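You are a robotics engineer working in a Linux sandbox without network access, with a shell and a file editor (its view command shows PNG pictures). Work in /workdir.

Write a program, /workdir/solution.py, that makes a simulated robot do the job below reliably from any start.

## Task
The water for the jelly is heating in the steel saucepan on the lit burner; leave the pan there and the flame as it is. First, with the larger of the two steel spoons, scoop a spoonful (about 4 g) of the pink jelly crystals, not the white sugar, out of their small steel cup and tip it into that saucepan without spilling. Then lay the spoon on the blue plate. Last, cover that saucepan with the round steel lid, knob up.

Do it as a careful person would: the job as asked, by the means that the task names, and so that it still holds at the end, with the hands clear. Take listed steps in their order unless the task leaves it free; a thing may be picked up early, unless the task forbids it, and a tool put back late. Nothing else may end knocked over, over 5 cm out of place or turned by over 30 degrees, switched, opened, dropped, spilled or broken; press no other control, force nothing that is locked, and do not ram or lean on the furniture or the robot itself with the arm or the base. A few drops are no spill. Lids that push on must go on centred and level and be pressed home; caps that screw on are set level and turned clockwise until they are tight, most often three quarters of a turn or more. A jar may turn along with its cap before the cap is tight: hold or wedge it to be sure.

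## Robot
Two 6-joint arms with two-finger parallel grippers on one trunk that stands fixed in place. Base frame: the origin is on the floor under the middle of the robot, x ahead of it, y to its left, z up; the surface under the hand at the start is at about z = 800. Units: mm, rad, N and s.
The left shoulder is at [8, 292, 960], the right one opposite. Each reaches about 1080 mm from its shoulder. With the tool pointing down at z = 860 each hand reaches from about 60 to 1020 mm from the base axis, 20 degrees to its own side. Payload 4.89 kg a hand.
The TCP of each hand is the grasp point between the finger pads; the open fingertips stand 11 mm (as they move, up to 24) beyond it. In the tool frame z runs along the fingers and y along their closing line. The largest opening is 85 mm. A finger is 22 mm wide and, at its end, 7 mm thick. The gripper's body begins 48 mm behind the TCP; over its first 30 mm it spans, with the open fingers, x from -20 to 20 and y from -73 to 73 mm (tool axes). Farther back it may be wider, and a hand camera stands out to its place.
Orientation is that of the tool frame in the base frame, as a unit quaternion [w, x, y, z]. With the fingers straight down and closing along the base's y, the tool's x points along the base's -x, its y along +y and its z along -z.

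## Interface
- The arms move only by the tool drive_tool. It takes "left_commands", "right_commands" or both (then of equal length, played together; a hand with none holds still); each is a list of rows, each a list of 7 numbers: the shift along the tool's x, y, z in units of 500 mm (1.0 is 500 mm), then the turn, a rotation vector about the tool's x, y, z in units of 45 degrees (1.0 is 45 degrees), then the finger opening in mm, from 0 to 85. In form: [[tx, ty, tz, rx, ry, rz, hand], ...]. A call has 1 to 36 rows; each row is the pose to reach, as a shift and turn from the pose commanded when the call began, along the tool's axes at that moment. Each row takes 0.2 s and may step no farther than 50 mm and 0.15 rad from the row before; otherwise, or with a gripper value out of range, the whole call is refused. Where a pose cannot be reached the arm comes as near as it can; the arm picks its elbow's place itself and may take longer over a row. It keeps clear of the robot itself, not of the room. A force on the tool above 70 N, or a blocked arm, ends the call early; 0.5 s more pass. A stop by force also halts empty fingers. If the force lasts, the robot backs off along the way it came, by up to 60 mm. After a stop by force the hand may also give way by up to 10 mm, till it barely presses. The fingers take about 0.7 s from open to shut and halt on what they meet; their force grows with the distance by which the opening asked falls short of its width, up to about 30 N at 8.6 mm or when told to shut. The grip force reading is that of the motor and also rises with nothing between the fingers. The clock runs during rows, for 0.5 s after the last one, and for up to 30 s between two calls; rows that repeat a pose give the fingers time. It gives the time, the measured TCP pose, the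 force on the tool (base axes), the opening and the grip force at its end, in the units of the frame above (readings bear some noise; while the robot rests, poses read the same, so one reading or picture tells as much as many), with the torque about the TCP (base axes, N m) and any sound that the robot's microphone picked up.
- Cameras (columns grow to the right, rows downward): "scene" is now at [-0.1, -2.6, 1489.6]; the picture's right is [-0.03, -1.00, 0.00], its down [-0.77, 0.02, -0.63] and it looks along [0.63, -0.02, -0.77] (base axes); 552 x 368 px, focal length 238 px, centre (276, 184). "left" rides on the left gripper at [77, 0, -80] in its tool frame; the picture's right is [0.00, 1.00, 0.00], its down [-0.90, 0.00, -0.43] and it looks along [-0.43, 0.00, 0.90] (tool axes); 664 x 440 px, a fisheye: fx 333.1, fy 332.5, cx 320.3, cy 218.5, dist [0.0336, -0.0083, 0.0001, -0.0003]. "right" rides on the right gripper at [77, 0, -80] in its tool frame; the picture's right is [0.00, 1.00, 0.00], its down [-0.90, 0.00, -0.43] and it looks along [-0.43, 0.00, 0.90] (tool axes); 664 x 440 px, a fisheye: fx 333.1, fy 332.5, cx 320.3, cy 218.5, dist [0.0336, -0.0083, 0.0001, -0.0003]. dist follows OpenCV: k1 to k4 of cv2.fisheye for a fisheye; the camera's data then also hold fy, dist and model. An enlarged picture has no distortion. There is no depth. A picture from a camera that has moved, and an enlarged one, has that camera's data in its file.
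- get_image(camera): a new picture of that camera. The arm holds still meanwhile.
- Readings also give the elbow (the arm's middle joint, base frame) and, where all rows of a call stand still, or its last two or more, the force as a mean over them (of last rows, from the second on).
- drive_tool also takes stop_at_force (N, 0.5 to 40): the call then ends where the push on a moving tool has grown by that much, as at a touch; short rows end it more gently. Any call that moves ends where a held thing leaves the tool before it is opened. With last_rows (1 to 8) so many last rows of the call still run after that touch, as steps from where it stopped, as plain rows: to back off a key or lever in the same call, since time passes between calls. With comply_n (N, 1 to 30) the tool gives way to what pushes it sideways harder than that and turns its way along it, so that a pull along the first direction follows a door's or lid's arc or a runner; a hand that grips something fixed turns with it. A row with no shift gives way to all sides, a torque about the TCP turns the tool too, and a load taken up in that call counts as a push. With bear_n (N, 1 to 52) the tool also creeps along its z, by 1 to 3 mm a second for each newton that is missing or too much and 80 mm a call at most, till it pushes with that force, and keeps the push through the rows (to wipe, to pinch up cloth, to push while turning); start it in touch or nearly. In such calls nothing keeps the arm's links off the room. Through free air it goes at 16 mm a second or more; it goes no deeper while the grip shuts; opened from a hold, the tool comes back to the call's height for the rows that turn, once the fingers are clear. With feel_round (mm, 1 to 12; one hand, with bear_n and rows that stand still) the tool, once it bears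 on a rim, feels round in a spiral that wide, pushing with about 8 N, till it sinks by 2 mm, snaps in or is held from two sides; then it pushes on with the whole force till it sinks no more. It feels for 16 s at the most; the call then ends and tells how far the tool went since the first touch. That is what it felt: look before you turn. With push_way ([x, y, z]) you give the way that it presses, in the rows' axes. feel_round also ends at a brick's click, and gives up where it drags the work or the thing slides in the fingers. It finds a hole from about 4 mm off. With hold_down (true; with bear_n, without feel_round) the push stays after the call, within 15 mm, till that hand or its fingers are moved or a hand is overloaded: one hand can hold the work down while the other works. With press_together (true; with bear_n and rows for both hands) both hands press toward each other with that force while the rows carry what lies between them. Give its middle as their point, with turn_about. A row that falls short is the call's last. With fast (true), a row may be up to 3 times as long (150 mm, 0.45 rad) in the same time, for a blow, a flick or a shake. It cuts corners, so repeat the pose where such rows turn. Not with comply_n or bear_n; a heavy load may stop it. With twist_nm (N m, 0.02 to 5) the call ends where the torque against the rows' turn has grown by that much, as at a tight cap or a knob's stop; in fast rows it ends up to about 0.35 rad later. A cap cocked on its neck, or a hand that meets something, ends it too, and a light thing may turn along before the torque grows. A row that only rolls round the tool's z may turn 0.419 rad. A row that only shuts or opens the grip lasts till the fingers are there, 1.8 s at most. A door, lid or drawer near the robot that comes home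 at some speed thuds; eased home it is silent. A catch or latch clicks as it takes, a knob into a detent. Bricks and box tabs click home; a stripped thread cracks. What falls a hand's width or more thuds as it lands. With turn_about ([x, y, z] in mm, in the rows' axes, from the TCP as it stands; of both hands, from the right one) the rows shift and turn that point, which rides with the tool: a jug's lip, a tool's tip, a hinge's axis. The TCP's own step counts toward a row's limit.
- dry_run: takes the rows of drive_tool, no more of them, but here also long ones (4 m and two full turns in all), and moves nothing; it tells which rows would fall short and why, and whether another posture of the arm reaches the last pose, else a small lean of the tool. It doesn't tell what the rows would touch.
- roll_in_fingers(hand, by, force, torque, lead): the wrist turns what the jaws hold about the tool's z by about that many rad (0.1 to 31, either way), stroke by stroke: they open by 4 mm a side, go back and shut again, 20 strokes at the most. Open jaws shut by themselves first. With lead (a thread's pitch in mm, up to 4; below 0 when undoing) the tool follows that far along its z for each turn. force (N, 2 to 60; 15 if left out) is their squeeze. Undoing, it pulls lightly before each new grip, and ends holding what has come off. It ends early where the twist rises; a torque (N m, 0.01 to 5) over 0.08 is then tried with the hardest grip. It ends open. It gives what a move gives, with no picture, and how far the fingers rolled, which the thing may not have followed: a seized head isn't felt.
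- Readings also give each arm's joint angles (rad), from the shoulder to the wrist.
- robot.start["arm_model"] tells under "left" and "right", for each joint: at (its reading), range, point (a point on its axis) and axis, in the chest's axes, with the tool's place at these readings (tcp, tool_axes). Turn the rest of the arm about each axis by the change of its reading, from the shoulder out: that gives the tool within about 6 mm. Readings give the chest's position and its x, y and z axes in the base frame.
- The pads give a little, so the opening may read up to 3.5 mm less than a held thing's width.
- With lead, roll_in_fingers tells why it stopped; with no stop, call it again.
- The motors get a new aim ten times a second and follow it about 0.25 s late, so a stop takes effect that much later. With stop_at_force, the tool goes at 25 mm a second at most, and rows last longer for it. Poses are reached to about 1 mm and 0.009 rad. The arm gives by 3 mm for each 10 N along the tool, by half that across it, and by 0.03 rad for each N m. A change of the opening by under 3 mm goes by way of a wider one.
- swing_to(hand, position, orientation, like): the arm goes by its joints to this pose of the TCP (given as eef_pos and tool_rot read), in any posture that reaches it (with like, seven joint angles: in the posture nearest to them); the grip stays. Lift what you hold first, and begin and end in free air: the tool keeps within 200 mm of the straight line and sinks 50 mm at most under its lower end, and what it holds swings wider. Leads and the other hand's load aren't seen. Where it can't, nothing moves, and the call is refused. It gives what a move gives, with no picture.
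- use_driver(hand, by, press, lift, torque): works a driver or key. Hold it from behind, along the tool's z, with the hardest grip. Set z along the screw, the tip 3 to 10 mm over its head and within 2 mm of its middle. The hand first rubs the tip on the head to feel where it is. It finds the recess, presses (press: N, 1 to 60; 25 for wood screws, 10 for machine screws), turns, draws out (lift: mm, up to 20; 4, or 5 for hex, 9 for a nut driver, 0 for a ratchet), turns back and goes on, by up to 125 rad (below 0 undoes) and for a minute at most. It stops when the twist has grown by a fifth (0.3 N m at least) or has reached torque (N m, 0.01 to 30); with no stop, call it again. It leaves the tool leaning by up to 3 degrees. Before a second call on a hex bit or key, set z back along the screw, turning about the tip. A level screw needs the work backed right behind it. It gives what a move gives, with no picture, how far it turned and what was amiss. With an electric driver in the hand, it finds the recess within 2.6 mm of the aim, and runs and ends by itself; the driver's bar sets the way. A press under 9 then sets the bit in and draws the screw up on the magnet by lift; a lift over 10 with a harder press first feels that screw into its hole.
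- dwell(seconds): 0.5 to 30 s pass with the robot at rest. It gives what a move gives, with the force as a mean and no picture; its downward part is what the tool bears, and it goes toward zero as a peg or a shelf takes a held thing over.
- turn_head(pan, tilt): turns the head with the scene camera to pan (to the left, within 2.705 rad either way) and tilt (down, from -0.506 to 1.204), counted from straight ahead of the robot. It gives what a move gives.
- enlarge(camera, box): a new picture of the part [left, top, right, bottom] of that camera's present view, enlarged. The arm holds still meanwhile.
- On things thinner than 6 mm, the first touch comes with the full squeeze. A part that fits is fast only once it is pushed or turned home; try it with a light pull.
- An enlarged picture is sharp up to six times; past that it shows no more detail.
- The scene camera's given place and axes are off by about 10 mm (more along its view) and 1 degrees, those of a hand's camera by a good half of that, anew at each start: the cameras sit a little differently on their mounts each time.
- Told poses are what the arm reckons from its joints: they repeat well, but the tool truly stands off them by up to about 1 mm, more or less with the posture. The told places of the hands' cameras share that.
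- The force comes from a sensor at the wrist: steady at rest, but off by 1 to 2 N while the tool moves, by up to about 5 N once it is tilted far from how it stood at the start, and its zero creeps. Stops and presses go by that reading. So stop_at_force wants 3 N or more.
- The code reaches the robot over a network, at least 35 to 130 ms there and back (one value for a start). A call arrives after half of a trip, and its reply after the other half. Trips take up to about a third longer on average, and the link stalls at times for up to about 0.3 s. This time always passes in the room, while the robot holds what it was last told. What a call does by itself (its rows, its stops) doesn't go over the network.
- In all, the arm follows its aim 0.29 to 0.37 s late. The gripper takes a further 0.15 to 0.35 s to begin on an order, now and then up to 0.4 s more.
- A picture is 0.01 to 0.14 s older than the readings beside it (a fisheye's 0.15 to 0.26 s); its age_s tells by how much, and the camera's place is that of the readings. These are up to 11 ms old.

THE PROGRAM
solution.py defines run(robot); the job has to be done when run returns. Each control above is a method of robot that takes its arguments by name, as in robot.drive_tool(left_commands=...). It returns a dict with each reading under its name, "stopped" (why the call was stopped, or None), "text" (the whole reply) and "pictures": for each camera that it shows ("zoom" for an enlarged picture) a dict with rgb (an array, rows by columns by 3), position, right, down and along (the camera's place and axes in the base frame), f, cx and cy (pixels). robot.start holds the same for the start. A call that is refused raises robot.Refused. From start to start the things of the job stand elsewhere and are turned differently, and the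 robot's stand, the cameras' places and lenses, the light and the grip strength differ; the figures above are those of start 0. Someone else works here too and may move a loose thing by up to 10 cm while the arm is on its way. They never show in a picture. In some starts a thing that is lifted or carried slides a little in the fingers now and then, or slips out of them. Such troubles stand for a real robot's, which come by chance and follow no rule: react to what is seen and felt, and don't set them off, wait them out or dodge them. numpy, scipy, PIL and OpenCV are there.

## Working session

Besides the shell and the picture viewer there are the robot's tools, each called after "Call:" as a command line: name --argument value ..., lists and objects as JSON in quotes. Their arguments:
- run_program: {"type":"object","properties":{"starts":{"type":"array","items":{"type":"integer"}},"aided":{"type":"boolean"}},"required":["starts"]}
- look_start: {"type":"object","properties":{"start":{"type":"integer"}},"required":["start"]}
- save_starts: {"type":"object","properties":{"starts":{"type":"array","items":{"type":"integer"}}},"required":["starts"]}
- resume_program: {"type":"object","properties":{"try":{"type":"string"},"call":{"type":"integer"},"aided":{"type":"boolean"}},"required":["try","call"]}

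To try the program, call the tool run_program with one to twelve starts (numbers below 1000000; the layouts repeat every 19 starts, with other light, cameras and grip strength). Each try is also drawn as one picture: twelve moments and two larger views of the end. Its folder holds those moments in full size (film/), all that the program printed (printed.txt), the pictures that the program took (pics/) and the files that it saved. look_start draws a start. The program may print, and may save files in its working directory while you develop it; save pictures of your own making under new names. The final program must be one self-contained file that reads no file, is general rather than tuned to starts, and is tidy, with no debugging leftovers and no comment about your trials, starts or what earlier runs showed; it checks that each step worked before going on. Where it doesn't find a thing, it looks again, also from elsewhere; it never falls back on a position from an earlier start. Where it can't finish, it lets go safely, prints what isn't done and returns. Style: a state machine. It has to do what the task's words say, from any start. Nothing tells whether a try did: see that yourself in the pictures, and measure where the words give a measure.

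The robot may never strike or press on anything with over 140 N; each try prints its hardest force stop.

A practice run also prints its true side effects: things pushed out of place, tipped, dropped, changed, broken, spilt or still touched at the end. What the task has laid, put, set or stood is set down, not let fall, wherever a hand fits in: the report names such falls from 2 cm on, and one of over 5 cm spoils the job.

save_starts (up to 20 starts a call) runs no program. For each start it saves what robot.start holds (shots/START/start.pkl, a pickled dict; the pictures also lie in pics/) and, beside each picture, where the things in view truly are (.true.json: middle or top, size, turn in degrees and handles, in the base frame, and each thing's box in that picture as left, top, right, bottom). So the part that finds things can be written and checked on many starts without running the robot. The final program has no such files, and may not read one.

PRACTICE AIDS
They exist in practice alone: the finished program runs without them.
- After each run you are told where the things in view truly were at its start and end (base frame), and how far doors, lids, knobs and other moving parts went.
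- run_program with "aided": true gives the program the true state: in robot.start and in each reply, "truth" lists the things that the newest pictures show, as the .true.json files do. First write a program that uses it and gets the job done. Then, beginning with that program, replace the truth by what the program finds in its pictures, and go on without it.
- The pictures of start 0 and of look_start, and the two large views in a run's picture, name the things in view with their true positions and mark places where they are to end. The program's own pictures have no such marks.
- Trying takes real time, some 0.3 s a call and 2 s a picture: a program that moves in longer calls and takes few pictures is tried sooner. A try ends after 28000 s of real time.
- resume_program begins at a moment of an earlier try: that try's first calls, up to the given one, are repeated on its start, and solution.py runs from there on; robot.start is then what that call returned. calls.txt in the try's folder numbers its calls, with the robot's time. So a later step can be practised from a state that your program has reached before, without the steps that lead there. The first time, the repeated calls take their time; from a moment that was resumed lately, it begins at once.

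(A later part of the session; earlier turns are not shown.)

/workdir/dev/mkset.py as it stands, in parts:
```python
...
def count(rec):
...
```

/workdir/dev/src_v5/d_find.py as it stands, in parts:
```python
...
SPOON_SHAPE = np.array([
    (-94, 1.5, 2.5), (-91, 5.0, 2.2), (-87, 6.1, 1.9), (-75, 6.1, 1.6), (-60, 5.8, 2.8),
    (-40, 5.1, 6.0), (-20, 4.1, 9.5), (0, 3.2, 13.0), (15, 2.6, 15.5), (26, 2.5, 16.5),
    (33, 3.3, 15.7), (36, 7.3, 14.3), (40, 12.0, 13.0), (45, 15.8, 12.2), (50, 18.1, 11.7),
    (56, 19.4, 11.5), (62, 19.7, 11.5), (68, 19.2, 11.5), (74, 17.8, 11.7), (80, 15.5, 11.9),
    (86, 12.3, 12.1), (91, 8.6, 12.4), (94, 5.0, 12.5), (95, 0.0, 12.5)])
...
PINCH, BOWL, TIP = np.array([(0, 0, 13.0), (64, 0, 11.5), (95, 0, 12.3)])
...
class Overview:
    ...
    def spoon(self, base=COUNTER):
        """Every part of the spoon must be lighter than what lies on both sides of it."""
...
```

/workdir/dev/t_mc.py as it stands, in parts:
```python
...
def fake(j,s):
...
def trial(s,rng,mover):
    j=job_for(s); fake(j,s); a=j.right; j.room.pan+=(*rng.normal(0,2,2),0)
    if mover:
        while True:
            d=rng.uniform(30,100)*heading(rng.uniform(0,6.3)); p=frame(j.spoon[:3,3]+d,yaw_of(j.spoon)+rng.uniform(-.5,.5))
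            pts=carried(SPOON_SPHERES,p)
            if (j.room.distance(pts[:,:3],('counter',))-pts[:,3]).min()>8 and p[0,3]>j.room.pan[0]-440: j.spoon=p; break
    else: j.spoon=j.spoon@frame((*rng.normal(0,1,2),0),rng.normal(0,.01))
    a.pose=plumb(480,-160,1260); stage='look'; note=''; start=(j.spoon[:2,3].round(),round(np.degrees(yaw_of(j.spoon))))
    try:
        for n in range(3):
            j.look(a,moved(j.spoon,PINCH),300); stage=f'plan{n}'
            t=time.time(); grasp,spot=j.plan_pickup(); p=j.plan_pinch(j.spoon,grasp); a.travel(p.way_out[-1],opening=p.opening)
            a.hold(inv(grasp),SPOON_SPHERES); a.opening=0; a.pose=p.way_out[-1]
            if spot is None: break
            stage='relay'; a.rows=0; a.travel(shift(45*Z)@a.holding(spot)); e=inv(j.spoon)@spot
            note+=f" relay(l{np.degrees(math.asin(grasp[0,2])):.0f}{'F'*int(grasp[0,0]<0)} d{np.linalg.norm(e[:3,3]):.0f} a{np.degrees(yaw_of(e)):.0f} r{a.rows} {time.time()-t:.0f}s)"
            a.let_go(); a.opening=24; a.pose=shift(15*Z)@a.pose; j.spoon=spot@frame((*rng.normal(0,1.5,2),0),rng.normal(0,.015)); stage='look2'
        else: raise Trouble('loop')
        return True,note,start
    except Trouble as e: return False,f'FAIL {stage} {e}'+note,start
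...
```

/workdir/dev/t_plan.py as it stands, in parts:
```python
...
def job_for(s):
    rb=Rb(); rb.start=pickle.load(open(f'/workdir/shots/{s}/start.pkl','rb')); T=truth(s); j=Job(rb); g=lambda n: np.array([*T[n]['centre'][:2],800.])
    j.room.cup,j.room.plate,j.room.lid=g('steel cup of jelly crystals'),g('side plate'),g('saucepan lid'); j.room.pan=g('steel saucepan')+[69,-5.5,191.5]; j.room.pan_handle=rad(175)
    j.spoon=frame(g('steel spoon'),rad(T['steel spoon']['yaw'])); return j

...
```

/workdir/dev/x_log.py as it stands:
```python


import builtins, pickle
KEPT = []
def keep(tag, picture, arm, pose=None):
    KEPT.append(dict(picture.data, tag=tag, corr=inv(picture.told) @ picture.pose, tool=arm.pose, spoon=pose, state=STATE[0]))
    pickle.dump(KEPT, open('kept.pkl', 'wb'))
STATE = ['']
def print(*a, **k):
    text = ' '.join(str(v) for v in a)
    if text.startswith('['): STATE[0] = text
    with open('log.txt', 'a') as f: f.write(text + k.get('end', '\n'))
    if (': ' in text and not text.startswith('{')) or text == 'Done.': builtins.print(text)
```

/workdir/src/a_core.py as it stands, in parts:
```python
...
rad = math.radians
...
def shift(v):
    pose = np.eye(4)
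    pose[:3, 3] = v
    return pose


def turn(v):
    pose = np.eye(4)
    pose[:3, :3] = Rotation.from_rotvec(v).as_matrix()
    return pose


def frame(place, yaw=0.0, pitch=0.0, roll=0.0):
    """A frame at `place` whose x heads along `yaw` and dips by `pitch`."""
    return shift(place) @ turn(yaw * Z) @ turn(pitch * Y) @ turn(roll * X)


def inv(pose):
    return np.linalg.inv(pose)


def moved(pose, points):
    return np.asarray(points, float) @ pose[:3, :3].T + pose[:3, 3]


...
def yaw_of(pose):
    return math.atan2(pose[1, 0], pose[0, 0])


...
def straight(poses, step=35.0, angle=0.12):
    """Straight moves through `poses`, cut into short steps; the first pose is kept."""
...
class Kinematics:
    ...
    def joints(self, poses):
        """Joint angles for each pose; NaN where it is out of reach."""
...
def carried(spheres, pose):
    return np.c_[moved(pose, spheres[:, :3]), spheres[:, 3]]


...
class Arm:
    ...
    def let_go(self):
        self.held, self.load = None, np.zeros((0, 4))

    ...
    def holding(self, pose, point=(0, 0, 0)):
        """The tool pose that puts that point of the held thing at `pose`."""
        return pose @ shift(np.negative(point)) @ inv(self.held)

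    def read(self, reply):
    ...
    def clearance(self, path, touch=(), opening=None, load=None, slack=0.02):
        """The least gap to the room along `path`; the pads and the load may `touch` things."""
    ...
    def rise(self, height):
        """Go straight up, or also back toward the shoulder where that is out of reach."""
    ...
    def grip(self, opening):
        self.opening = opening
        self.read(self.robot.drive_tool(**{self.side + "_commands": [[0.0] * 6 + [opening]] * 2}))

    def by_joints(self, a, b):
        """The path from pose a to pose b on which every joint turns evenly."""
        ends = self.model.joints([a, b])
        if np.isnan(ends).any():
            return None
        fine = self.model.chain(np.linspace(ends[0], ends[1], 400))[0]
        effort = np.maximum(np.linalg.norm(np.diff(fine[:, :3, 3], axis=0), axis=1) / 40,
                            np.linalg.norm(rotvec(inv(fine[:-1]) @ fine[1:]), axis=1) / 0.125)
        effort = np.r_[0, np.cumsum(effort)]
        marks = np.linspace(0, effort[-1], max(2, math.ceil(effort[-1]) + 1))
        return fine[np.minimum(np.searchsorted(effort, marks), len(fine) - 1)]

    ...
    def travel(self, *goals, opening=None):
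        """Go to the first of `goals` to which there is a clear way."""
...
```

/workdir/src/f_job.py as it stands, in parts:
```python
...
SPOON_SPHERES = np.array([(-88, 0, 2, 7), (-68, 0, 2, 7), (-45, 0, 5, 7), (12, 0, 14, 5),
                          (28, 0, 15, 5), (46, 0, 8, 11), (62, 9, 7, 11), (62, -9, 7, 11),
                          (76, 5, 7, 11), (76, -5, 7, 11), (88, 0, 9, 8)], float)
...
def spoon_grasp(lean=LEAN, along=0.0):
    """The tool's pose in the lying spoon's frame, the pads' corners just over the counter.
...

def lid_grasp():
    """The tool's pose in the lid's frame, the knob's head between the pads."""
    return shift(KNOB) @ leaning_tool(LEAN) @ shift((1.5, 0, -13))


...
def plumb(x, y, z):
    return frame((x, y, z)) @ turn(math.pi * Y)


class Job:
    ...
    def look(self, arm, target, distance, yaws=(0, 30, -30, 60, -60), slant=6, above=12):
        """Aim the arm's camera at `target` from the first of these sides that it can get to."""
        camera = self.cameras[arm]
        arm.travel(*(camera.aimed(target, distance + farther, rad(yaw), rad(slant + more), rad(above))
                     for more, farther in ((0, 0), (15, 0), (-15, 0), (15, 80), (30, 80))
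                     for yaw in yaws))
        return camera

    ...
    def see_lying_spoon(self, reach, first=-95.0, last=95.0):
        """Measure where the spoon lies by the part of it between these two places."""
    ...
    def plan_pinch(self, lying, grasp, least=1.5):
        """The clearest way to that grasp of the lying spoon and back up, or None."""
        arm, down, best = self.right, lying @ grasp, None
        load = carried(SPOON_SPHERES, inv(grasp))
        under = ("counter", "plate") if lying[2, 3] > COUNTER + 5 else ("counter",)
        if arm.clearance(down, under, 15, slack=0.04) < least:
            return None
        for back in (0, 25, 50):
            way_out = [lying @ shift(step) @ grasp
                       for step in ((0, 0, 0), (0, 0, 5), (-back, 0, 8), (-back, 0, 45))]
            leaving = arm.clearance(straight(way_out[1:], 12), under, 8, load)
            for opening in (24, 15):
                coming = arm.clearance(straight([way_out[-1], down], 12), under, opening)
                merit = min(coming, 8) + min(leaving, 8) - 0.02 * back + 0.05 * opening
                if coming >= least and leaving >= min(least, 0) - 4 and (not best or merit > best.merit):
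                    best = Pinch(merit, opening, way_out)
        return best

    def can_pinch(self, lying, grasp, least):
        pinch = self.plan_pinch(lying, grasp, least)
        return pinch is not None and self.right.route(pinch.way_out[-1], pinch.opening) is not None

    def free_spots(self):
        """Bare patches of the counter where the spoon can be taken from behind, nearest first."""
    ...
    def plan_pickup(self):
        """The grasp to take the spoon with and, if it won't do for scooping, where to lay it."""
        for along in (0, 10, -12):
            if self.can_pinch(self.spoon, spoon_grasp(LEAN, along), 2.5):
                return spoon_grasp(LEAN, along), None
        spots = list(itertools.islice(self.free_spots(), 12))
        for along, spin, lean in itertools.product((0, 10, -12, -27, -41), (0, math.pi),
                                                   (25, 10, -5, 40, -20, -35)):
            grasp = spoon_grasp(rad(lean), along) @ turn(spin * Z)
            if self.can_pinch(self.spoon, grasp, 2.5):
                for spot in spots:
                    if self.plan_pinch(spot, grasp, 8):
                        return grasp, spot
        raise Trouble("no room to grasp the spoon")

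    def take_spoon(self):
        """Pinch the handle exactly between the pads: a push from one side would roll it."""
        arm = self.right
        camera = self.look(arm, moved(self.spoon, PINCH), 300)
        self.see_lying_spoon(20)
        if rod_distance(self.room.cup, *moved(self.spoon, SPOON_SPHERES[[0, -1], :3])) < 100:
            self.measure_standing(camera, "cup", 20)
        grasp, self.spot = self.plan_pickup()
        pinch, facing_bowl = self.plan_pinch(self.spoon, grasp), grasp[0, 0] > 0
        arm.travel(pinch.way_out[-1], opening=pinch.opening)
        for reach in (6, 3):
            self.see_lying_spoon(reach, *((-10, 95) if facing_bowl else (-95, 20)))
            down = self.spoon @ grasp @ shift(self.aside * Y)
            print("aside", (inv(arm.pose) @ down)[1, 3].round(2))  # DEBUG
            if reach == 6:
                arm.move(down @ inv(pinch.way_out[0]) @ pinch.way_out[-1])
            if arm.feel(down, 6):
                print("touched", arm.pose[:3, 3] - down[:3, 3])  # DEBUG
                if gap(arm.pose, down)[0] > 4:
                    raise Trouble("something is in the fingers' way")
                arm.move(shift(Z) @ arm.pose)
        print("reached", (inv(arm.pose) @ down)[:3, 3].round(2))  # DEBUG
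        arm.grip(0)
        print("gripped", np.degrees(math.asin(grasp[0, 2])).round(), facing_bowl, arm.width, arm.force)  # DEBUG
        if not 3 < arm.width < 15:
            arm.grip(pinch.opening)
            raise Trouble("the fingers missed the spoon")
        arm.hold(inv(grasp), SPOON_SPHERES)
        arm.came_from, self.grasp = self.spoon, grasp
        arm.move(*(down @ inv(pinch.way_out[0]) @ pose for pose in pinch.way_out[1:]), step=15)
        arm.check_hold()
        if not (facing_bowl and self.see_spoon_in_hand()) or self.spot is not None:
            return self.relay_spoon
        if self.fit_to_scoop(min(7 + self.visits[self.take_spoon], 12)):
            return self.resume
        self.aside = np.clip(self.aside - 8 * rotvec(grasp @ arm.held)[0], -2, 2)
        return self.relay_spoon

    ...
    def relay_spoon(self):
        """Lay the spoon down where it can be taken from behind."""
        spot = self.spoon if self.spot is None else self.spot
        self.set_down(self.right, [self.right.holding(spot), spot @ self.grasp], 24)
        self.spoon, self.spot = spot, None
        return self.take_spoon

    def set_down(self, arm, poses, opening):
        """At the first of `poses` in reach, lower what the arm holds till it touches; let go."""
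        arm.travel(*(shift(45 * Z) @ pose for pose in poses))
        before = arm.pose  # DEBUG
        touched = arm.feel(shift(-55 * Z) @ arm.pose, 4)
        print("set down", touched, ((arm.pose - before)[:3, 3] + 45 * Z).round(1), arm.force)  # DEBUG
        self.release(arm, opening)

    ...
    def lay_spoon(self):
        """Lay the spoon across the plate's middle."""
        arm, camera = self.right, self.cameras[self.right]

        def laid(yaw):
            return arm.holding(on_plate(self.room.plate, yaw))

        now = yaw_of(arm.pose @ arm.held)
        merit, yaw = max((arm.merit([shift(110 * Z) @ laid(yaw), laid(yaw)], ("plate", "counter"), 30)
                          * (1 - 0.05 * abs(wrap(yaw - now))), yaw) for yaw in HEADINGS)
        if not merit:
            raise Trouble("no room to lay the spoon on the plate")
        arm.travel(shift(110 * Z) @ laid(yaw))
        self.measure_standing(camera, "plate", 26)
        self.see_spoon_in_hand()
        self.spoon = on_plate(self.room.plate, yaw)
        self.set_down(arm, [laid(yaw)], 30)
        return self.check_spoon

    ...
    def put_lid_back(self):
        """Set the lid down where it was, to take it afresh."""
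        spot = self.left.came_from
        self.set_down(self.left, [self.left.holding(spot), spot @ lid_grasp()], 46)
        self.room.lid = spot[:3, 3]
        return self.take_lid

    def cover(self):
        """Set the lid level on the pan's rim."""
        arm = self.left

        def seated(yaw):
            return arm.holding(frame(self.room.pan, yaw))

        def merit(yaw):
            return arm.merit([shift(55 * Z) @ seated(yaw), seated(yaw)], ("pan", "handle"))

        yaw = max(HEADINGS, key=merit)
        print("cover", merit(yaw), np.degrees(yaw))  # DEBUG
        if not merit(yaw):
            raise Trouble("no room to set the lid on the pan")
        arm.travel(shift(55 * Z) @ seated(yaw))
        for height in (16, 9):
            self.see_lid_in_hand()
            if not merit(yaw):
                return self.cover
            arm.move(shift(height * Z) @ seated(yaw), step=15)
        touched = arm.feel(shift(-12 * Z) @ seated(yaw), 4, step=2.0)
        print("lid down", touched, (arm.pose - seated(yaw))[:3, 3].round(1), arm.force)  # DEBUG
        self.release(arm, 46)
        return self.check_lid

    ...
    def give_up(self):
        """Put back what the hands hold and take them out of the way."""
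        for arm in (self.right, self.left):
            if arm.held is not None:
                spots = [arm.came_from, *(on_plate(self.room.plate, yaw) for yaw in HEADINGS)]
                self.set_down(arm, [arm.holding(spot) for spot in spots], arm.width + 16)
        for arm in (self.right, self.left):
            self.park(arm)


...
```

View /workdir/runs/024_start95/pics/053_zoom.png

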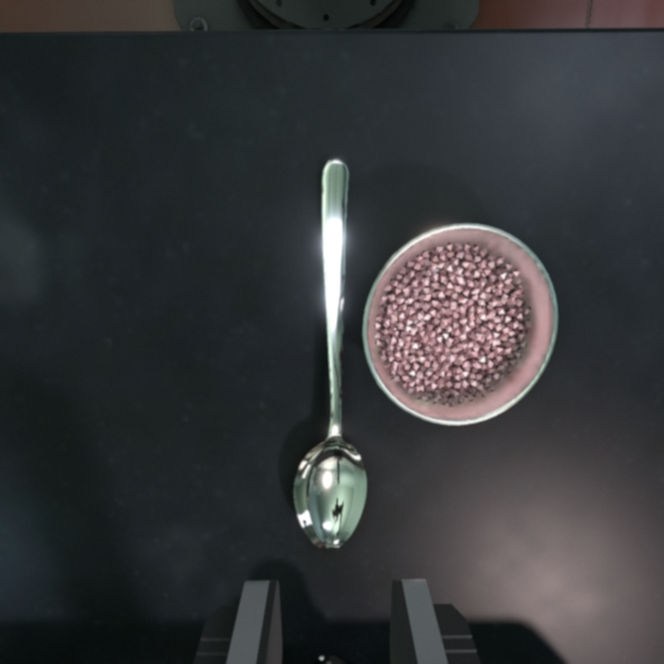

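```bash
cd /workdir/dev && cat > t_95.py <<'EOF'
from t_mc import *
j=job_for(0); fake(j,0); a=j.right; j.spoon=frame((517.7,2.5,800),rad(-2)); a.pose=plumb(480,-160,1260); j.look(a,moved(j.spoon,PINCH),300)
spots=list(itertools.islice(j.free_spots(),12)); print(len(spots),[(s[:2,3].round(),round(np.degrees(yaw_of(s)))) for s in spots])
for along in (0,10,18,-12,-27,-41,-55):
  for spin in (0,math.pi):
    row=[]
    for lean in (55,40,25,10,-5,-20,-35,-50):
        g=spoon_grasp(rad(lean),along)@turn(spin*Z); p=j.plan_pinch(j.spoon,g,2.5)
        row.append(f"{a.clearance(j.spoon@g,('counter',),15,slack=0.04):6.1f}{'P' if p else ' '}{'R' if p and j.can_pinch(j.spoon,g,2.5) else ' '}")
    print(f'{along:4d}',int(spin>0),*row)
EOF
python3 t_95.py
```

```text
12 [(array([518., -48.]), -2), (array([493., -48.]), -2), (array([543., -48.]), -2), (array([518., -48.]), 18), (array([518., -72.]), -2), (array([493., -48.]), -22), (array([493., -48.]), 18), (array([543., -48.]), -22), (array([543., -22.]), 38), (array([493., -72.]), -2), (array([543., -72.]), -2), (array([468., -48.]), -22)]
   0 0  -17.1    -10.7    -10.8     -8.3     -4.5      0.5    -38.1    -50.1  
   0 1  -17.1    -10.7    -10.8     -8.3     -4.5      0.5    -38.1    -50.1  
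  10 0  -17.1    -10.4     -8.8     -5.4     -0.4     -6.2    -36.3    -51.6  
  10 1  -17.1    -10.4     -8.8     -5.4     -0.4     -1.0    -36.3    -51.6  
  18 0  -17.1     -9.0     -5.8     -1.7      4.1PR   -9.1    -40.4    -52.5  
  18 1  -17.1     -9.0     -5.8     -1.7      4.1PR   -5.3    -34.8    -52.5  
 -12 0  -17.1     -9.0    -10.0     -8.5     -6.3     -2.9    -39.9    -48.1  
 -12 1  -17.1     -9.0    -10.0     -8.5     -6.3     -2.9    -39.9    -48.1  
 -27 0  -10.7     -9.0     -4.7     -7.5     -7.6     -5.1    -37.0    -45.1  
 -27 1  -10.7     -9.0     -4.7     -7.5     -7.6     -5.1    -37.0    -45.1  
 -41 0   -0.8     -3.8     -3.8     -5.0     -8.0    -10.0    -29.1    -42.0  
 -41 1  -10.1     -3.8     -3.8     -5.0     -8.0    -10.0    -29.1    -42.0  
 -55 0    3.8PR    3.5PR    1.7     -2.6     -7.6    -10.2    -18.4    -38.8  
 -55 1  -10.1      3.5PR    1.7     -2.6     -7.6    -10.2    -18.4    -38.8  
```

```bash
cd /workdir && python3 - <<'EOF'
def rep(a,b):
    global s
    assert s.count(a)==1,(s.count(a),a)
    s=s.replace(a,b)
p='src/f_job.py'; s=open(p).read()
rep('''def lid_grasp():''','''def pinched(grasp):
    """Where along the spoon the pads first meet it in that grasp, and its width there."""
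    along = moved(grasp, 24 * Z)[0] - 9
    return along, 2 * np.interp(along, SPOON_SHAPE[:, 0], SPOON_SHAPE[:, 1])


def lid_grasp():''')
rep('''        load = carried(SPOON_SPHERES, inv(grasp))
''','''        load, width = carried(SPOON_SPHERES, inv(grasp)), pinched(grasp)[1]
''')
rep("arm.clearance(down, under, 15, slack=0.04)","arm.clearance(down, under, width + 8, slack=0.04)")
rep("straight(way_out[1:], 12), under, 8, load)","straight(way_out[1:], 12), under, width + 1, load)")
rep("for opening in (24, 15):","for opening in (width + 17, width + 8):")
rep('''        for along, spin, lean in itertools.product((0, 10, -12, -27, -41), (0, math.pi),
                                                   (25, 10, -5, 40, -20, -35)):
''','''        places = [*itertools.product((0, 10, -12, 18, -27), (0, math.pi)), (58, math.pi),
                  *itertools.product((-41, -55), (0, math.pi))]
        for (along, spin), lean in itertools.product(places, (25, 10, -5, 40, -20, -35)):
''')
rep('''        arm.travel(pinch.way_out[-1], opening=pinch.opening)
        for reach in (6, 3):
            self.see_lying_spoon(reach, *((-10, 95) if facing_bowl else (-95, 20)))
''','''        along, width = pinched(grasp)
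        arm.travel(pinch.way_out[-1], opening=pinch.opening)
        for reach in (6, 3):
            self.see_lying_spoon(reach, *((along - 10, 95) if facing_bowl else (-95, along + 20)))
''')
rep("if not 3 < arm.width < 15:","if not max(3, width - 6) < arm.width < width + 6:")
rep("self.set_down(self.right, [self.right.holding(spot), spot @ self.grasp], 24)","self.set_down(self.right, self.right.holding(spot), spot @ self.grasp)")
rep("def set_down(self, arm, poses, opening):","def set_down(self, arm, *poses):")
rep('''arm.force)  # DEBUG
        self.release(arm, opening)

    @staticmethod
    def release(arm, opening):
        arm.grip(opening)
        arm.let_go()
        arm.rise(60)
''','''arm.force)  # DEBUG
        arm.release()
''')
rep("self.set_down(arm, [laid(yaw)], 30)","self.set_down(arm, laid(yaw))")
rep("self.set_down(self.left, [self.left.holding(spot), spot @ lid_grasp()], 46)","self.set_down(self.left, self.left.holding(spot), spot @ lid_grasp())")
rep("        self.release(arm, 46)\n","        arm.release()\n")
rep("self.set_down(arm, [arm.holding(spot) for spot in spots], arm.width + 16)","self.set_down(arm, *map(arm.holding, spots))")
open(p,'w').write(s)
p='src/a_core.py'; s=open(p).read()
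rep('''    def by_joints(self, a, b):''','''    def release(self):
        self.grip(self.width + 17)
        self.let_go()
        self.rise(60)

    def by_joints(self, a, b):''')
open(p,'w').write(s)
EOF
dev/build.sh dev/x_log.py; cd dev; sed -i 's/.min()>8 and p\[0,3\]/.min()>2 and p[0,3]/; s/a.opening=0; a.pose=p.way_out/a.opening=pinched(grasp)[1]; a.pose=p.way_out/; s/relay(l{np/relay(x{pinched(grasp)[0]:.0f} l{np/' t_mc.py; (timeout 560 python3 t_mc.py 3 14 v > /tmp/mc3.txt &) ; timeout 560 python3 t_mc.py 4 14 v > /tmp/mc4.txt; sleep 10; cat /tmp/mc3.txt /tmp/mc4.txt | grep -v -E "relay\(x-?[0-9] |relay\(x-?1[0-9] "
```

```text
1526 solution.py
9 7 [ 424. -143.] -11 FAIL plan0 no room to grasp the spoon
9 12 [ 445. -139.] -23  relay(x-28 l40 d25 a0 r2 0s)
13 6 [577.  77.] 171 FAIL plan0 no room to grasp the spoon
13 13 [597.  66.] 163 FAIL plan0 no room to grasp the spoon
14 3 [636.  74.] 86 FAIL plan0 no room to grasp the spoon
14 13 [645.  34.] 101 FAIL plan0 no room to grasp the spoon
261 266 65
0 4 [494.   9.] 4  relay(x52 l-5F d50 a-0 r3 0s)
9 12 [ 379. -140.] 10  relay(x-59 l10 d71 a0 r3 0s)
11 5 [423. 111.] -167  relay(x-29 l25 d50 a20 r4 0s)
12 3 [551.   4.] 20  relay(x-29 l25 d50 a-20 r8 0s)
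14 1 [621.  46.] 75  relay(x-28 l40 d35 a0 r2 0s)
14 7 [631.  -2.] 102  relay(x52 l-5F d56 a-0 r3 0s)
14 8 [640.  28.] 88 FAIL plan0 no room to grasp the spoon
14 10 [639.  72.] 81 FAIL plan0 no room to grasp the spoon
14 11 [625.  61.] 93  relay(x49 l-35F d50 a-0 r3 0s)
264 266 60
```

```bash
cd /workdir/dev && cat > t_95.py <<'EOF'
from t_mc import *
for s,x,y,yw in ((9,424,-143,-11),(13,577,77,171),(14,636,74,86),(14,640,28,88)):
  j=job_for(s); fake(j,s); a=j.right; j.spoon=frame((x,y,800),rad(yw)); a.pose=plumb(480,-160,1260); j.look(a,moved(j.spoon,PINCH),300)
  print(s,'cup',moved(inv(j.spoon),j.room.cup).round(),'plate',moved(inv(j.spoon),j.room.plate).round(),j.room.pan)
  spots=list(itertools.islice(j.free_spots(),12)); print(len(spots),[(*s[:2,3].round().astype(int).tolist(),round(np.degrees(yaw_of(s)))) for s in spots])
  for along in (0,18,58,-27,-55):
    for spin in (0,math.pi):
      row=[]
      for lean in (55,40,25,10,-5,-20,-35,-50):
        g=spoon_grasp(rad(lean),along)@turn(spin*Z); p=j.plan_pinch(j.spoon,g,2.5)
        row.append(f"{a.clearance(j.spoon@g,('counter',),pinched(g)[1]+8,slack=0.04):6.1f}{'P' if p else ' '}{'R' if p and j.can_pinch(j.spoon,g,2.5) else ' '}")
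      print(f'{along:4d}',int(spin>0),*row)
EOF
python3 t_95.py
```

```text
9 cup [ 52. 193.   0.] plate [   2. -109.    0.] [816.  -49.5 991.5]
12 [(449, -118, -11), (424, -93, -11), (449, -93, -11), (474, -118, -11), (474, -93, -11), (424, -93, 9), (424, -68, -11), (449, -93, -31), (449, -93, 9), (474, -118, -31), (449, -68, -11), (499, -118, -11)]
   0 0   -9.8     -9.8     -9.3     -9.3     -9.6     -9.2     -9.8     -9.8  
   0 1  -10.1     -9.8     -9.3     -9.3     -9.6     -9.2     -9.8     -9.8  
  18 0   -9.0     -9.0     -8.9     -8.7     -8.5     -5.6     -5.7     -5.7  
  18 1  -10.1     -9.0     -8.9     -8.7     -8.5     -5.6     -5.7     -5.7  
  58 0  -10.8     -8.2     -6.8     -6.8     -6.6     -6.2     -5.4     -8.5  
  58 1  -10.8     -8.2     -6.8     -6.8     -6.6     -6.2     -5.4     -4.4  
 -27 0  -34.0     -6.6     -6.7     -7.2     -9.5     -9.1     -9.9    -10.8  
 -27 1  -34.0     -6.6     -6.7     -7.2     -9.5     -9.1     -9.9    -10.8  
 -55 0  -57.0    -25.7      0.6     -1.0     -2.1     -2.9     -3.5     -3.8  
 -55 1  -57.0    -25.7      0.6     -1.0     -2.1     -2.9     -3.5     -3.8  
13 cup [  29. -100.    0.] plate [ 50. 279.   0.] [866.   50.5 991.5]
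12 [(527, 52, 151), (552, 27, 151), (552, 52, 131), (527, 2, 171), (527, 27, 151), (527, 77, 131), (527, 52, 131), (552, 27, 131), (502, 52, 151), (552, 2, 151), (502, 2, 171), (502, 27, 151)]
   0 0  -52.7    -38.8    -46.4     -3.4     20.2     17.9     14.7      2.5  
   0 1  -52.7    -45.0    -46.4     -3.4     20.2     17.9     14.7     10.6  
  18 0  -50.3    -43.7    -35.1     14.5     18.5     18.9     19.5      2.5  
  18 1  -50.3    -44.1    -35.1      8.9     18.5     18.9     19.5     19.2  
  58 0  -42.8    -54.7    -13.2      9.3     14.4     21.1     27.4      2.5  
  58 1  -42.8    -54.7    -13.2      9.3     14.4     21.1     27.4     21.1  
 -27 0  -75.5    -39.8    -51.0    -30.1     24.8     22.4     14.1      2.5  
 -27 1  -75.5    -65.0    -51.0    -30.1     24.4     22.4     14.1      5.2  
 -55 0   -inf    -42.5    -49.9    -53.2     -3.0     25.1     21.8      2.5  
 -55 1   -inf    -65.0    -49.9    -53.2     -3.0     19.0     21.8      7.5  
14 cup [ 19. 173.   0.] plate [-392.  155.    0.] [866.    0.5 991.5]
12 [(611, 124, 86), (586, 124, 86), (586, 74, 66), (561, 74, 86), (586, 49, 66), (586, 99, 66), (611, 24, 66), (611, 124, 66), (561, 49, 86), (561, 99, 86), (561, 24, 86), (586, -1, 86)]
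   0 0  -36.9    -20.4    -13.5    -20.1    -14.3    -17.2    -19.7     -inf  
   0 1  -36.9    -20.4    -13.5    -20.1    -14.3    -17.2    -19.7     -inf  
  18 0  -29.9    -14.1    -21.8    -14.1    -15.1    -18.1    -21.0     -inf  
  18 1  -29.9    -14.1    -21.8    -14.1    -15.1    -18.1    -21.0     -inf  
  58 0  -15.1    -16.2    -17.5    -15.8    -16.3    -19.0     -inf     -inf  
  58 1  -15.1    -16.2    -17.5    -15.8    -16.3    -19.0     -inf     -inf  
 -27 0  -25.8    -26.7    -23.9    -25.7    -12.9    -15.7    -20.5    -19.0  
 -27 1  -25.8    -26.7    -23.9    -25.7    -12.9    -15.7    -20.5    -19.0  
 -55 0  -12.6    -15.0    -24.2    -20.7    -19.8    -13.9    -22.8    -19.7  
 -55 1  -12.6    -15.0    -24.2    -20.7    -19.8    -13.9    -22.8    -19.7  
14 cup [ 71. 178.   0.] plate [-340.  174.    0.] [866.    0.5 991.5]
12 [(590, 3, 88), (590, -22, 88), (590, 28, 68), (565, 28, 88), (590, 3, 68), (590, 53, 68), (565, 3, 88), (565, 53, 88), (565, -22, 88), (565, 78, 88), (590, -47, 88), (590, -22, 68)]
   0 0  -19.1    -25.4    -24.2    -24.3    -18.5    -18.9    -25.5    -22.5  
   0 1  -19.1    -25.4    -24.2    -24.3    -18.5    -18.9    -25.5    -22.5  
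  18 0  -31.4    -32.5    -23.5    -33.1    -16.3    -19.0    -22.5    -23.1  
  18 1  -31.4    -32.5    -23.5    -33.1    -16.3    -19.0    -22.5    -23.1  
  58 0  -34.2    -20.1    -25.8    -16.5    -16.4    -19.0    -23.9     -inf  
  58 1  -34.2    -20.1    -25.8    -16.5    -16.4    -19.0    -23.9     -inf  
 -27 0  -16.6    -17.2    -19.9    -20.8    -33.1    -21.5    -20.9    -37.1  
 -27 1  -16.6    -17.2    -19.9    -20.8    -33.1    -21.5    -20.9    -37.1  
 -55 0  -15.6    -16.2    -16.8    -15.0    -24.3    -22.5    -27.6    -52.1  
 -55 1  -15.6    -16.2    -16.8    -15.0    -24.3    -22.5    -27.6    -52.1  
```

```bash
cd /workdir/dev && cat > t_95.py <<'EOF'
from t_mc import *
for s,x,y,yw in ((13,577,77,171),(13,597,66,163)):
  j=job_for(s); fake(j,s); a=j.right; j.spoon=frame((x,y,800),rad(yw))
  for spin in (0,math.pi):
   for lean in (-5,-20):
    g=spoon_grasp(rad(lean),0)@turn(spin*Z); down=j.spoon@g
    print(spin,lean,np.degrees(a.model.joints(down)).round(),[round(a.clearance(shift(h*Z)@down,('counter',),24),1) for h in (0,15,30,45)],round(a.clearance(shift(45*Z)@down,('counter',),24,carried(SPOON_SPHERES,inv(g))),1))
EOF
python3 t_95.py
```

```text
0 -5 [[ 35.  39.  86. 129.  93.  43.]] [np.float64(16.1), np.float64(24.3), np.float64(35.4), np.float64(26.9)] -9.9
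0 -20 [[ 39.  38.  94. 146. 105.  46.]] [np.float64(13.9), np.float64(22.3), np.float64(34.2), np.float64(40.7)] -9.9
3.141592653589793 -5 [[  35.   39.   86.  129.   93. -137.]] [np.float64(16.1), np.float64(24.3), np.float64(11.8), np.float64(-1.6)] -9.9
3.141592653589793 -20 [[  39.   38.   94.  146.  105. -134.]] [np.float64(13.9), np.float64(22.3), np.float64(22.4), np.float64(16.2)] -9.9
0 -5 [[ 33.  40.  84. 128.  94.  50.]] [np.float64(30.5), np.float64(29.3), np.float64(22.2), np.float64(11.7)] -17.8
0 -20 [[ 38.  40.  91. 142. 106.  53.]] [np.float64(24.2), np.float64(32.1), np.float64(41.8), np.float64(35.6)] -17.8
3.141592653589793 -5 [[  33.   40.   84.  128.   94. -130.]] [np.float64(29.0), np.float64(24.4), np.float64(11.0), np.float64(-1.7)] -17.8
3.141592653589793 -20 [[  38.   40.   91.  142.  106. -127.]] [np.float64(24.2), np.float64(19.3), np.float64(8.4), np.float64(0.2)] -17.8
```

```bash
cd /workdir && sed -i 's/for back in (0, 25, 50):/for back in (0, 25, 50, -30):/; s/- 0.02 \* back + 0.05/- 0.02 * abs(back) + 0.05/' src/f_job.py && dev/build.sh dev/x_log.py
```

```text
1526 solution.py
```

Call:
run_program --starts '[95,97,98,99,100,102,103,104,105,106,107,108]'

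```text
start 95: the program ran to its end; ended at 201 s after 93 calls; force stops 0; side effects: none; picture: runs/025_start95/film.png
truly, at the start (base frame, mm): steel spoon middle [485.0, -45.0, 809.0], turned 3.0 degrees; steel cup of jelly crystals middle [496.0, 60.0, 821.0], turned 147.0 degrees; steel saucepan middle [797.0, 6.0, 970.0], turned 175.0 degrees; side plate middle [467.0, -272.0, 810.0], turned -16.0 degrees; saucepan lid middle [493.0, 371.0, 816.0], turned -9.0 degrees
truly, at the end (base frame, mm): steel spoon middle [468.0, -271.0, 822.0], turned 140.0 degrees; steel cup of jelly crystals middle [496.0, 60.0, 821.0], turned 147.0 degrees; steel saucepan middle [797.0, 6.0, 970.0], turned 175.0 degrees; side plate middle [467.0, -272.0, 810.0], turned -16.0 degrees; saucepan lid middle [864.0, 3.0, 1006.0], turned 51.0 degrees
truly, parts that move: left burner knob turns from 0 (shut) to 140 (open) degrees: 90 at the start, 90 to 90 on the way, 90 at the end; right burner knob turns from 0 (shut) to 140 (open) degrees: 0 at the start, 0 to 0 on the way, 0 at the end; right crockery cupboard door turns from 0 (shut) to 108 (open) degrees: 0 at the start, 0 to 0 on the way, 0 at the end
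Done.

start 97: the program ran to its end; ended at 249 s after 113 calls; force stops 0; side effects: none; picture: runs/025_start97/film.png
truly, at the start (base frame, mm): steel spoon middle [440.0, -112.0, 809.0], turned -11.0 degrees; steel cup of jelly crystals middle [515.0, 89.0, 821.0], turned 121.0 degrees; steel saucepan middle [797.0, 6.0, 970.0], turned 175.0 degrees; side plate middle [535.0, -320.0, 810.0], turned 73.0 degrees; saucepan lid middle [504.0, 361.0, 816.0], turned -59.0 degrees; left burner knob middle [679.0, 3.0, 856.0], turned to 90.0 degrees (shut 0.0, open 140.0)
truly, at the end (base frame, mm): steel spoon middle [539.0, -320.0, 823.0], turned 102.0 degrees; steel cup of jelly crystals middle [515.0, 89.0, 821.0], turned 121.0 degrees; steel saucepan middle [797.0, 6.0, 970.0], turned 175.0 degrees; side plate middle [535.0, -320.0, 810.0], turned 73.0 degrees; saucepan lid middle [864.0, 1.0, 1006.0], turned -7.0 degrees
truly, parts that move: left burner knob turns from 0 (shut) to 140 (open) degrees: 90 at the start, 90 to 90 on the way, 90 at the end; right burner knob turns from 0 (shut) to 140 (open) degrees: 0 at the start, 0 to 0 on the way, 0 at the end; right crockery cupboard door turns from 0 (shut) to 108 (open) degrees: 0 at the start, 0 to 0 on the way, 0 at the end
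take_lid: the fingers missed the knob
Done.

start 98: the program ran to its end; ended at 201 s after 93 calls; force stops 0; side effects: none; picture: runs/025_start98/film.png
truly, at the start (base frame, mm): steel spoon middle [491.0, -31.0, 809.0], turned 15.0 degrees; steel cup of jelly crystals middle [466.0, 97.0, 821.0], turned 178.0 degrees; steel saucepan middle [747.0, 6.0, 970.0], turned 175.0 degrees; side plate middle [424.0, -254.0, 810.0], turned -41.0 degrees; saucepan lid middle [465.0, 424.0, 816.0], turned 54.0 degrees
truly, at the end (base frame, mm): steel spoon middle [425.0, -253.0, 823.0], turned 151.0 degrees; steel cup of jelly crystals middle [466.0, 97.0, 821.0], turned 178.0 degrees; steel saucepan middle [747.0, 6.0, 970.0], turned 175.0 degrees; side plate middle [424.0, -254.0, 810.0], turned -41.0 degrees; saucepan lid middle [815.0, 2.0, 1006.0], turned 114.0 degrees
truly, parts that move: left burner knob turns from 0 (shut) to 140 (open) degrees: 90 at the start, 90 to 90 on the way, 90 at the end; right burner knob turns from 0 (shut) to 140 (open) degrees: 0 at the start, 0 to 0 on the way, 0 at the end; right crockery cupboard door turns from 0 (shut) to 108 (open) degrees: 0 at the start, 0 to 0 on the way, 0 at the end
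Done.

start 99: the program ran to its end; ended at 270 s after 122 calls; force stops 0; side effects: none; picture: runs/025_start99/film.png
truly, at the start (base frame, mm): steel spoon middle [557.0, -11.0, 809.0], turned -32.0 degrees; steel cup of jelly crystals middle [573.0, 217.0, 821.0], turned -103.0 degrees; steel saucepan middle [797.0, 56.0, 970.0], turned 175.0 degrees; side plate middle [499.0, -240.0, 810.0], turned -79.0 degrees; saucepan lid middle [518.0, 388.0, 816.0], turned -108.0 degrees
truly, at the end (base frame, mm): steel spoon middle [499.0, -241.0, 822.0], turned 120.0 degrees; steel cup of jelly crystals middle [573.0, 217.0, 821.0], turned -103.0 degrees; steel saucepan middle [797.0, 56.0, 970.0], turned 175.0 degrees; side plate middle [499.0, -240.0, 810.0], turned -79.0 degrees; saucepan lid middle [865.0, 51.0, 1006.0], turned -56.0 degrees
truly, parts that move: left burner knob turns from 0 (shut) to 140 (open) degrees: 90 at the start, 90 to 90 on the way, 90 at the end; right burner knob turns from 0 (shut) to 140 (open) degrees: 0 at the start, 0 to 0 on the way, 0 at the end; right crockery cupboard door turns from 0 (shut) to 108 (open) degrees: 0 at the start, 0 to 0 on the way, 0 at the end
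take_spoon: what was held has slipped out
take_lid: what was held has slipped out
Done.

start 100: the program ran to its end; ended at 218 s after 99 calls; force stops 0; side effects: none; picture: runs/025_start100/film.png
truly, at the start (base frame, mm): steel spoon middle [521.0, -64.0, 809.0], turned 14.0 degrees; steel cup of jelly crystals middle [577.0, 79.0, 821.0], turned 167.0 degrees; steel saucepan middle [797.0, 6.0, 970.0], turned 175.0 degrees; side plate middle [539.0, -314.0, 810.0], turned 18.0 degrees; saucepan lid middle [519.0, 325.0, 816.0], turned -11.0 degrees; left burner knob middle [679.0, 3.0, 856.0], turned to 90.0 degrees (shut 0.0, open 140.0); right burner knob middle [679.0, -352.0, 856.0], turned to 0.0 degrees (shut 0.0, open 140.0); gas stove middle [855.0, -188.0, 845.0], turned -90.0 degrees
truly, at the end (base frame, mm): steel spoon middle [537.0, -314.0, 823.0], turned -69.0 degrees; steel cup of jelly crystals middle [577.0, 79.0, 821.0], turned 167.0 degrees; steel saucepan middle [797.0, 6.0, 970.0], turned 175.0 degrees; side plate middle [539.0, -314.0, 810.0], turned 18.0 degrees; saucepan lid middle [865.0, 1.0, 1006.0], turned 39.0 degrees
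truly, parts that move: left burner knob turns from 0 (shut) to 140 (open) degrees: 90 at the start, 90 to 90 on the way, 90 at the end; right burner knob turns from 0 (shut) to 140 (open) degrees: 0 at the start, 0 to 0 on the way, 0 at the end; right crockery cupboard door turns from 0 (shut) to 108 (open) degrees: 0 at the start, 0 to 0 on the way, 0 at the end
Done.

start 102: the program ran to its end; ended at 265 s after 124 calls; force stops 0; side effects: none; picture: runs/025_start102/film.png
truly, at the start (base frame, mm): steel spoon middle [523.0, 26.0, 809.0], turned 159.0 degrees; steel cup of jelly crystals middle [466.0, 154.0, 821.0], turned -177.0 degrees; steel saucepan middle [797.0, 56.0, 970.0], turned 175.0 degrees; side plate middle [544.0, -244.0, 810.0], turned 174.0 degrees; saucepan lid middle [565.0, 309.0, 816.0], turned -91.0 degrees; left burner knob middle [679.0, 53.0, 856.0], turned to 90.0 degrees (shut 0.0, open 140.0); right burner knob middle [679.0, -302.0, 856.0], turned to 0.0 degrees (shut 0.0, open 140.0)
truly, at the end (base frame, mm): steel spoon middle [543.0, -246.0, 822.0], turned 101.0 degrees; steel cup of jelly crystals middle [466.0, 154.0, 821.0], turned -177.0 degrees; steel saucepan middle [797.0, 56.0, 970.0], turned 175.0 degrees; side plate middle [544.0, -244.0, 810.0], turned 174.0 degrees; saucepan lid middle [864.0, 52.0, 1006.0], turned 26.0 degrees
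truly, parts that move: left burner knob turns from 0 (shut) to 140 (open) degrees: 90 at the start, 90 to 90 on the way, 90 at the end; right burner knob turns from 0 (shut) to 140 (open) degrees: 0 at the start, 0 to 0 on the way, 0 at the end; right crockery cupboard door turns from 0 (shut) to 108 (open) degrees: 0 at the start, 0 to 0 on the way, 0 at the end
take_spoon: the spoon is not where it was
Done.

start 103: the program ran to its end; ended at 229 s after 106 calls; force stops 0; side effects: none; picture: runs/025_start103/film.png
truly, at the start (base frame, mm): steel spoon middle [428.0, 12.0, 809.0], turned 79.0 degrees; steel cup of jelly crystals middle [452.0, 285.0, 821.0], turned 143.0 degrees; steel saucepan middle [797.0, 56.0, 970.0], turned 175.0 degrees; side plate middle [549.0, -230.0, 810.0], turned 85.0 degrees; saucepan lid middle [448.0, 552.0, 816.0], turned -70.0 degrees; left burner knob middle [679.0, 53.0, 856.0], turned to 90.0 degrees (shut 0.0, open 140.0)
truly, at the end (base frame, mm): steel spoon middle [549.0, -230.0, 822.0], turned 109.0 degrees; steel cup of jelly crystals middle [452.0, 285.0, 821.0], turned 143.0 degrees; steel saucepan middle [797.0, 56.0, 970.0], turned 175.0 degrees; side plate middle [549.0, -230.0, 810.0], turned 85.0 degrees; saucepan lid middle [865.0, 53.0, 1006.0], turned -34.0 degrees
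truly, parts that move: left burner knob turns from 0 (shut) to 140 (open) degrees: 90 at the start, 90 to 90 on the way, 90 at the end; right burner knob turns from 0 (shut) to 140 (open) degrees: 0 at the start, 0 to 0 on the way, 0 at the end; right crockery cupboard door turns from 0 (shut) to 108 (open) degrees: 0 at the start, 0 to 0 on the way, 0 at the end
cover: what was held has slipped out
Done.

start 104: the program ran to its end; ended at 212 s after 97 calls; force stops 0; side effects: none; picture: runs/025_start104/film.png
truly, at the start (base frame, mm): steel spoon middle [391.0, -94.0, 809.0], turned 5.0 degrees; steel cup of jelly crystals middle [512.0, 36.0, 821.0], turned 162.0 degrees; steel saucepan middle [747.0, -44.0, 970.0], turned 175.0 degrees; side plate middle [405.0, -250.0, 810.0], turned -4.0 degrees; saucepan lid middle [425.0, 241.0, 816.0], turned -127.0 degrees
truly, at the end (base frame, mm): steel spoon middle [405.0, -250.0, 822.0], turned -109.0 degrees; steel cup of jelly crystals middle [512.0, 36.0, 821.0], turned 162.0 degrees; steel saucepan middle [747.0, -44.0, 970.0], turned 175.0 degrees; side plate middle [405.0, -250.0, 810.0], turned -4.0 degrees; saucepan lid middle [815.0, -48.0, 1006.0], turned 33.0 degrees
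truly, parts that move: left burner knob turns from 0 (shut) to 140 (open) degrees: 90 at the start, 90 to 90 on the way, 90 at the end; right burner knob turns from 0 (shut) to 140 (open) degrees: 0 at the start, 0 to 0 on the way, 0 at the end; right crockery cupboard door turns from 0 (shut) to 108 (open) degrees: 0 at the start, 0 to 0 on the way, 0 at the end
Done.

start 105: the program ran to its end; ended at 284 s after 120 calls; force stops 0; side effects: none; picture: runs/025_start105/film.png
truly, at the start (base frame, mm): steel spoon middle [518.0, -132.0, 809.0], turned -16.0 degrees; steel cup of jelly crystals middle [438.0, 93.0, 821.0], turned 96.0 degrees; steel saucepan middle [747.0, -44.0, 970.0], turned 175.0 degrees; side plate middle [446.0, -329.0, 810.0], turned -122.0 degrees; saucepan lid middle [474.0, 298.0, 816.0], turned 39.0 degrees; right burner knob middle [629.0, -402.0, 856.0], turned to 0.0 degrees (shut 0.0, open 140.0); round cake mould middle [695.0, 265.0, 829.0], turned -90.0 degrees
truly, at the end (base frame, mm): steel spoon middle [447.0, -330.0, 823.0], turned 150.0 degrees; steel cup of jelly crystals middle [438.0, 93.0, 821.0], turned 96.0 degrees; steel saucepan middle [747.0, -44.0, 970.0], turned 175.0 degrees; side plate middle [446.0, -329.0, 810.0], turned -122.0 degrees; saucepan lid middle [815.0, -48.0, 1006.0], turned -171.0 degrees
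truly, parts that move: right burner knob turns from 0 (shut) to 140 (open) degrees: 0 at the start, 0 to 0 on the way, 0 at the end; left burner knob turns from 0 (shut) to 140 (open) degrees: 90 at the start, 90 to 90 on the way, 90 at the end; right crockery cupboard door turns from 0 (shut) to 108 (open) degrees: 0 at the start, 0 to 0 on the way, 0 at the end
take_spoon: the spoon is not where it was
Done.

start 106: the program ran to its end; ended at 309 s after 150 calls; force stops 0; side effects: none; picture: runs/025_start106/film.png
truly, at the start (base frame, mm): steel spoon middle [449.0, 41.0, 809.0], turned 173.0 degrees; steel cup of jelly crystals middle [399.0, 165.0, 821.0], turned -55.0 degrees; steel saucepan middle [747.0, 56.0, 970.0], turned 175.0 degrees; side plate middle [462.0, -169.0, 810.0], turned -76.0 degrees; saucepan lid middle [446.0, 372.0, 816.0], turned 107.0 degrees; right burner knob middle [629.0, -302.0, 856.0], turned to 0.0 degrees (shut 0.0, open 140.0)
truly, at the end (base frame, mm): steel spoon middle [463.0, -170.0, 822.0], turned 120.0 degrees; steel cup of jelly crystals middle [399.0, 165.0, 821.0], turned -55.0 degrees; steel saucepan middle [747.0, 56.0, 970.0], turned 175.0 degrees; side plate middle [462.0, -169.0, 810.0], turned -76.0 degrees; saucepan lid middle [815.0, 51.0, 1006.0], turned -179.0 degrees
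truly, parts that move: right burner knob turns from 0 (shut) to 140 (open) degrees: 0 at the start, 0 to 0 on the way, 0 at the end; left burner knob turns from 0 (shut) to 140 (open) degrees: 90 at the start, 90 to 90 on the way, 90 at the end; right crockery cupboard door turns from 0 (shut) to 108 (open) degrees: 0 at the start, 0 to 0 on the way, 0 at the end
take_spoon: the spoon is not where it was
take_spoon: right arm: the fingers are empty
take_lid: what was held has slipped out
Done.

start 107: the program ran to its end; ended at 246 s after 111 calls; force stops 0; side effects: none; picture: runs/025_start107/film.png
truly, at the start (base frame, mm): steel spoon middle [551.0, -94.0, 809.0], turned 11.0 degrees; steel cup of jelly crystals middle [527.0, 66.0, 821.0], turned -42.0 degrees; steel saucepan middle [797.0, 6.0, 970.0], turned 175.0 degrees; side plate middle [528.0, -285.0, 810.0], turned -84.0 degrees; saucepan lid middle [440.0, 254.0, 816.0], turned 166.0 degrees
truly, at the end (base frame, mm): steel spoon middle [526.0, -287.0, 823.0], turned 109.0 degrees; steel cup of jelly crystals middle [527.0, 66.0, 821.0], turned -42.0 degrees; steel saucepan middle [797.0, 6.0, 970.0], turned 175.0 degrees; side plate middle [528.0, -285.0, 810.0], turned -84.0 degrees; saucepan lid middle [865.0, 2.0, 1006.0], turned -114.0 degrees
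truly, parts that move: left burner knob turns from 0 (shut) to 140 (open) degrees: 90 at the start, 90 to 90 on the way, 90 at the end; right burner knob turns from 0 (shut) to 140 (open) degrees: 0 at the start, 0 to 0 on the way, 0 at the end; right crockery cupboard door turns from 0 (shut) to 108 (open) degrees: 0 at the start, 0 to 0 on the way, 0 at the end
Done.

start 108: the program ran to its end; ended at 201 s after 95 calls; force stops 0; side effects: none; picture: runs/025_start108/film.png
truly, at the start (base frame, mm): steel spoon middle [570.0, 35.0, 809.0], turned 151.0 degrees; steel cup of jelly crystals middle [564.0, 180.0, 821.0], turned 135.0 degrees; steel saucepan middle [797.0, 56.0, 970.0], turned 175.0 degrees; side plate middle [484.0, -191.0, 810.0], turned 151.0 degrees; saucepan lid middle [497.0, 369.0, 816.0], turned 136.0 degrees
truly, at the end (base frame, mm): steel spoon middle [485.0, -190.0, 822.0], turned 130.0 degrees; steel cup of jelly crystals middle [564.0, 180.0, 821.0], turned 135.0 degrees; steel saucepan middle [797.0, 56.0, 970.0], turned 175.0 degrees; side plate middle [484.0, -191.0, 810.0], turned 151.0 degrees; saucepan lid middle [864.0, 52.0, 1006.0], turned -173.0 degrees
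truly, parts that move: left burner knob turns from 0 (shut) to 140 (open) degrees: 90 at the start, 90 to 90 on the way, 90 at the end; right burner knob turns from 0 (shut) to 140 (open) degrees: 0 at the start, 0 to 0 on the way, 0 at the end; right crockery cupboard door turns from 0 (shut) to 108 (open) degrees: 0 at the start, 0 to 0 on the way, 0 at the end
Done.
```

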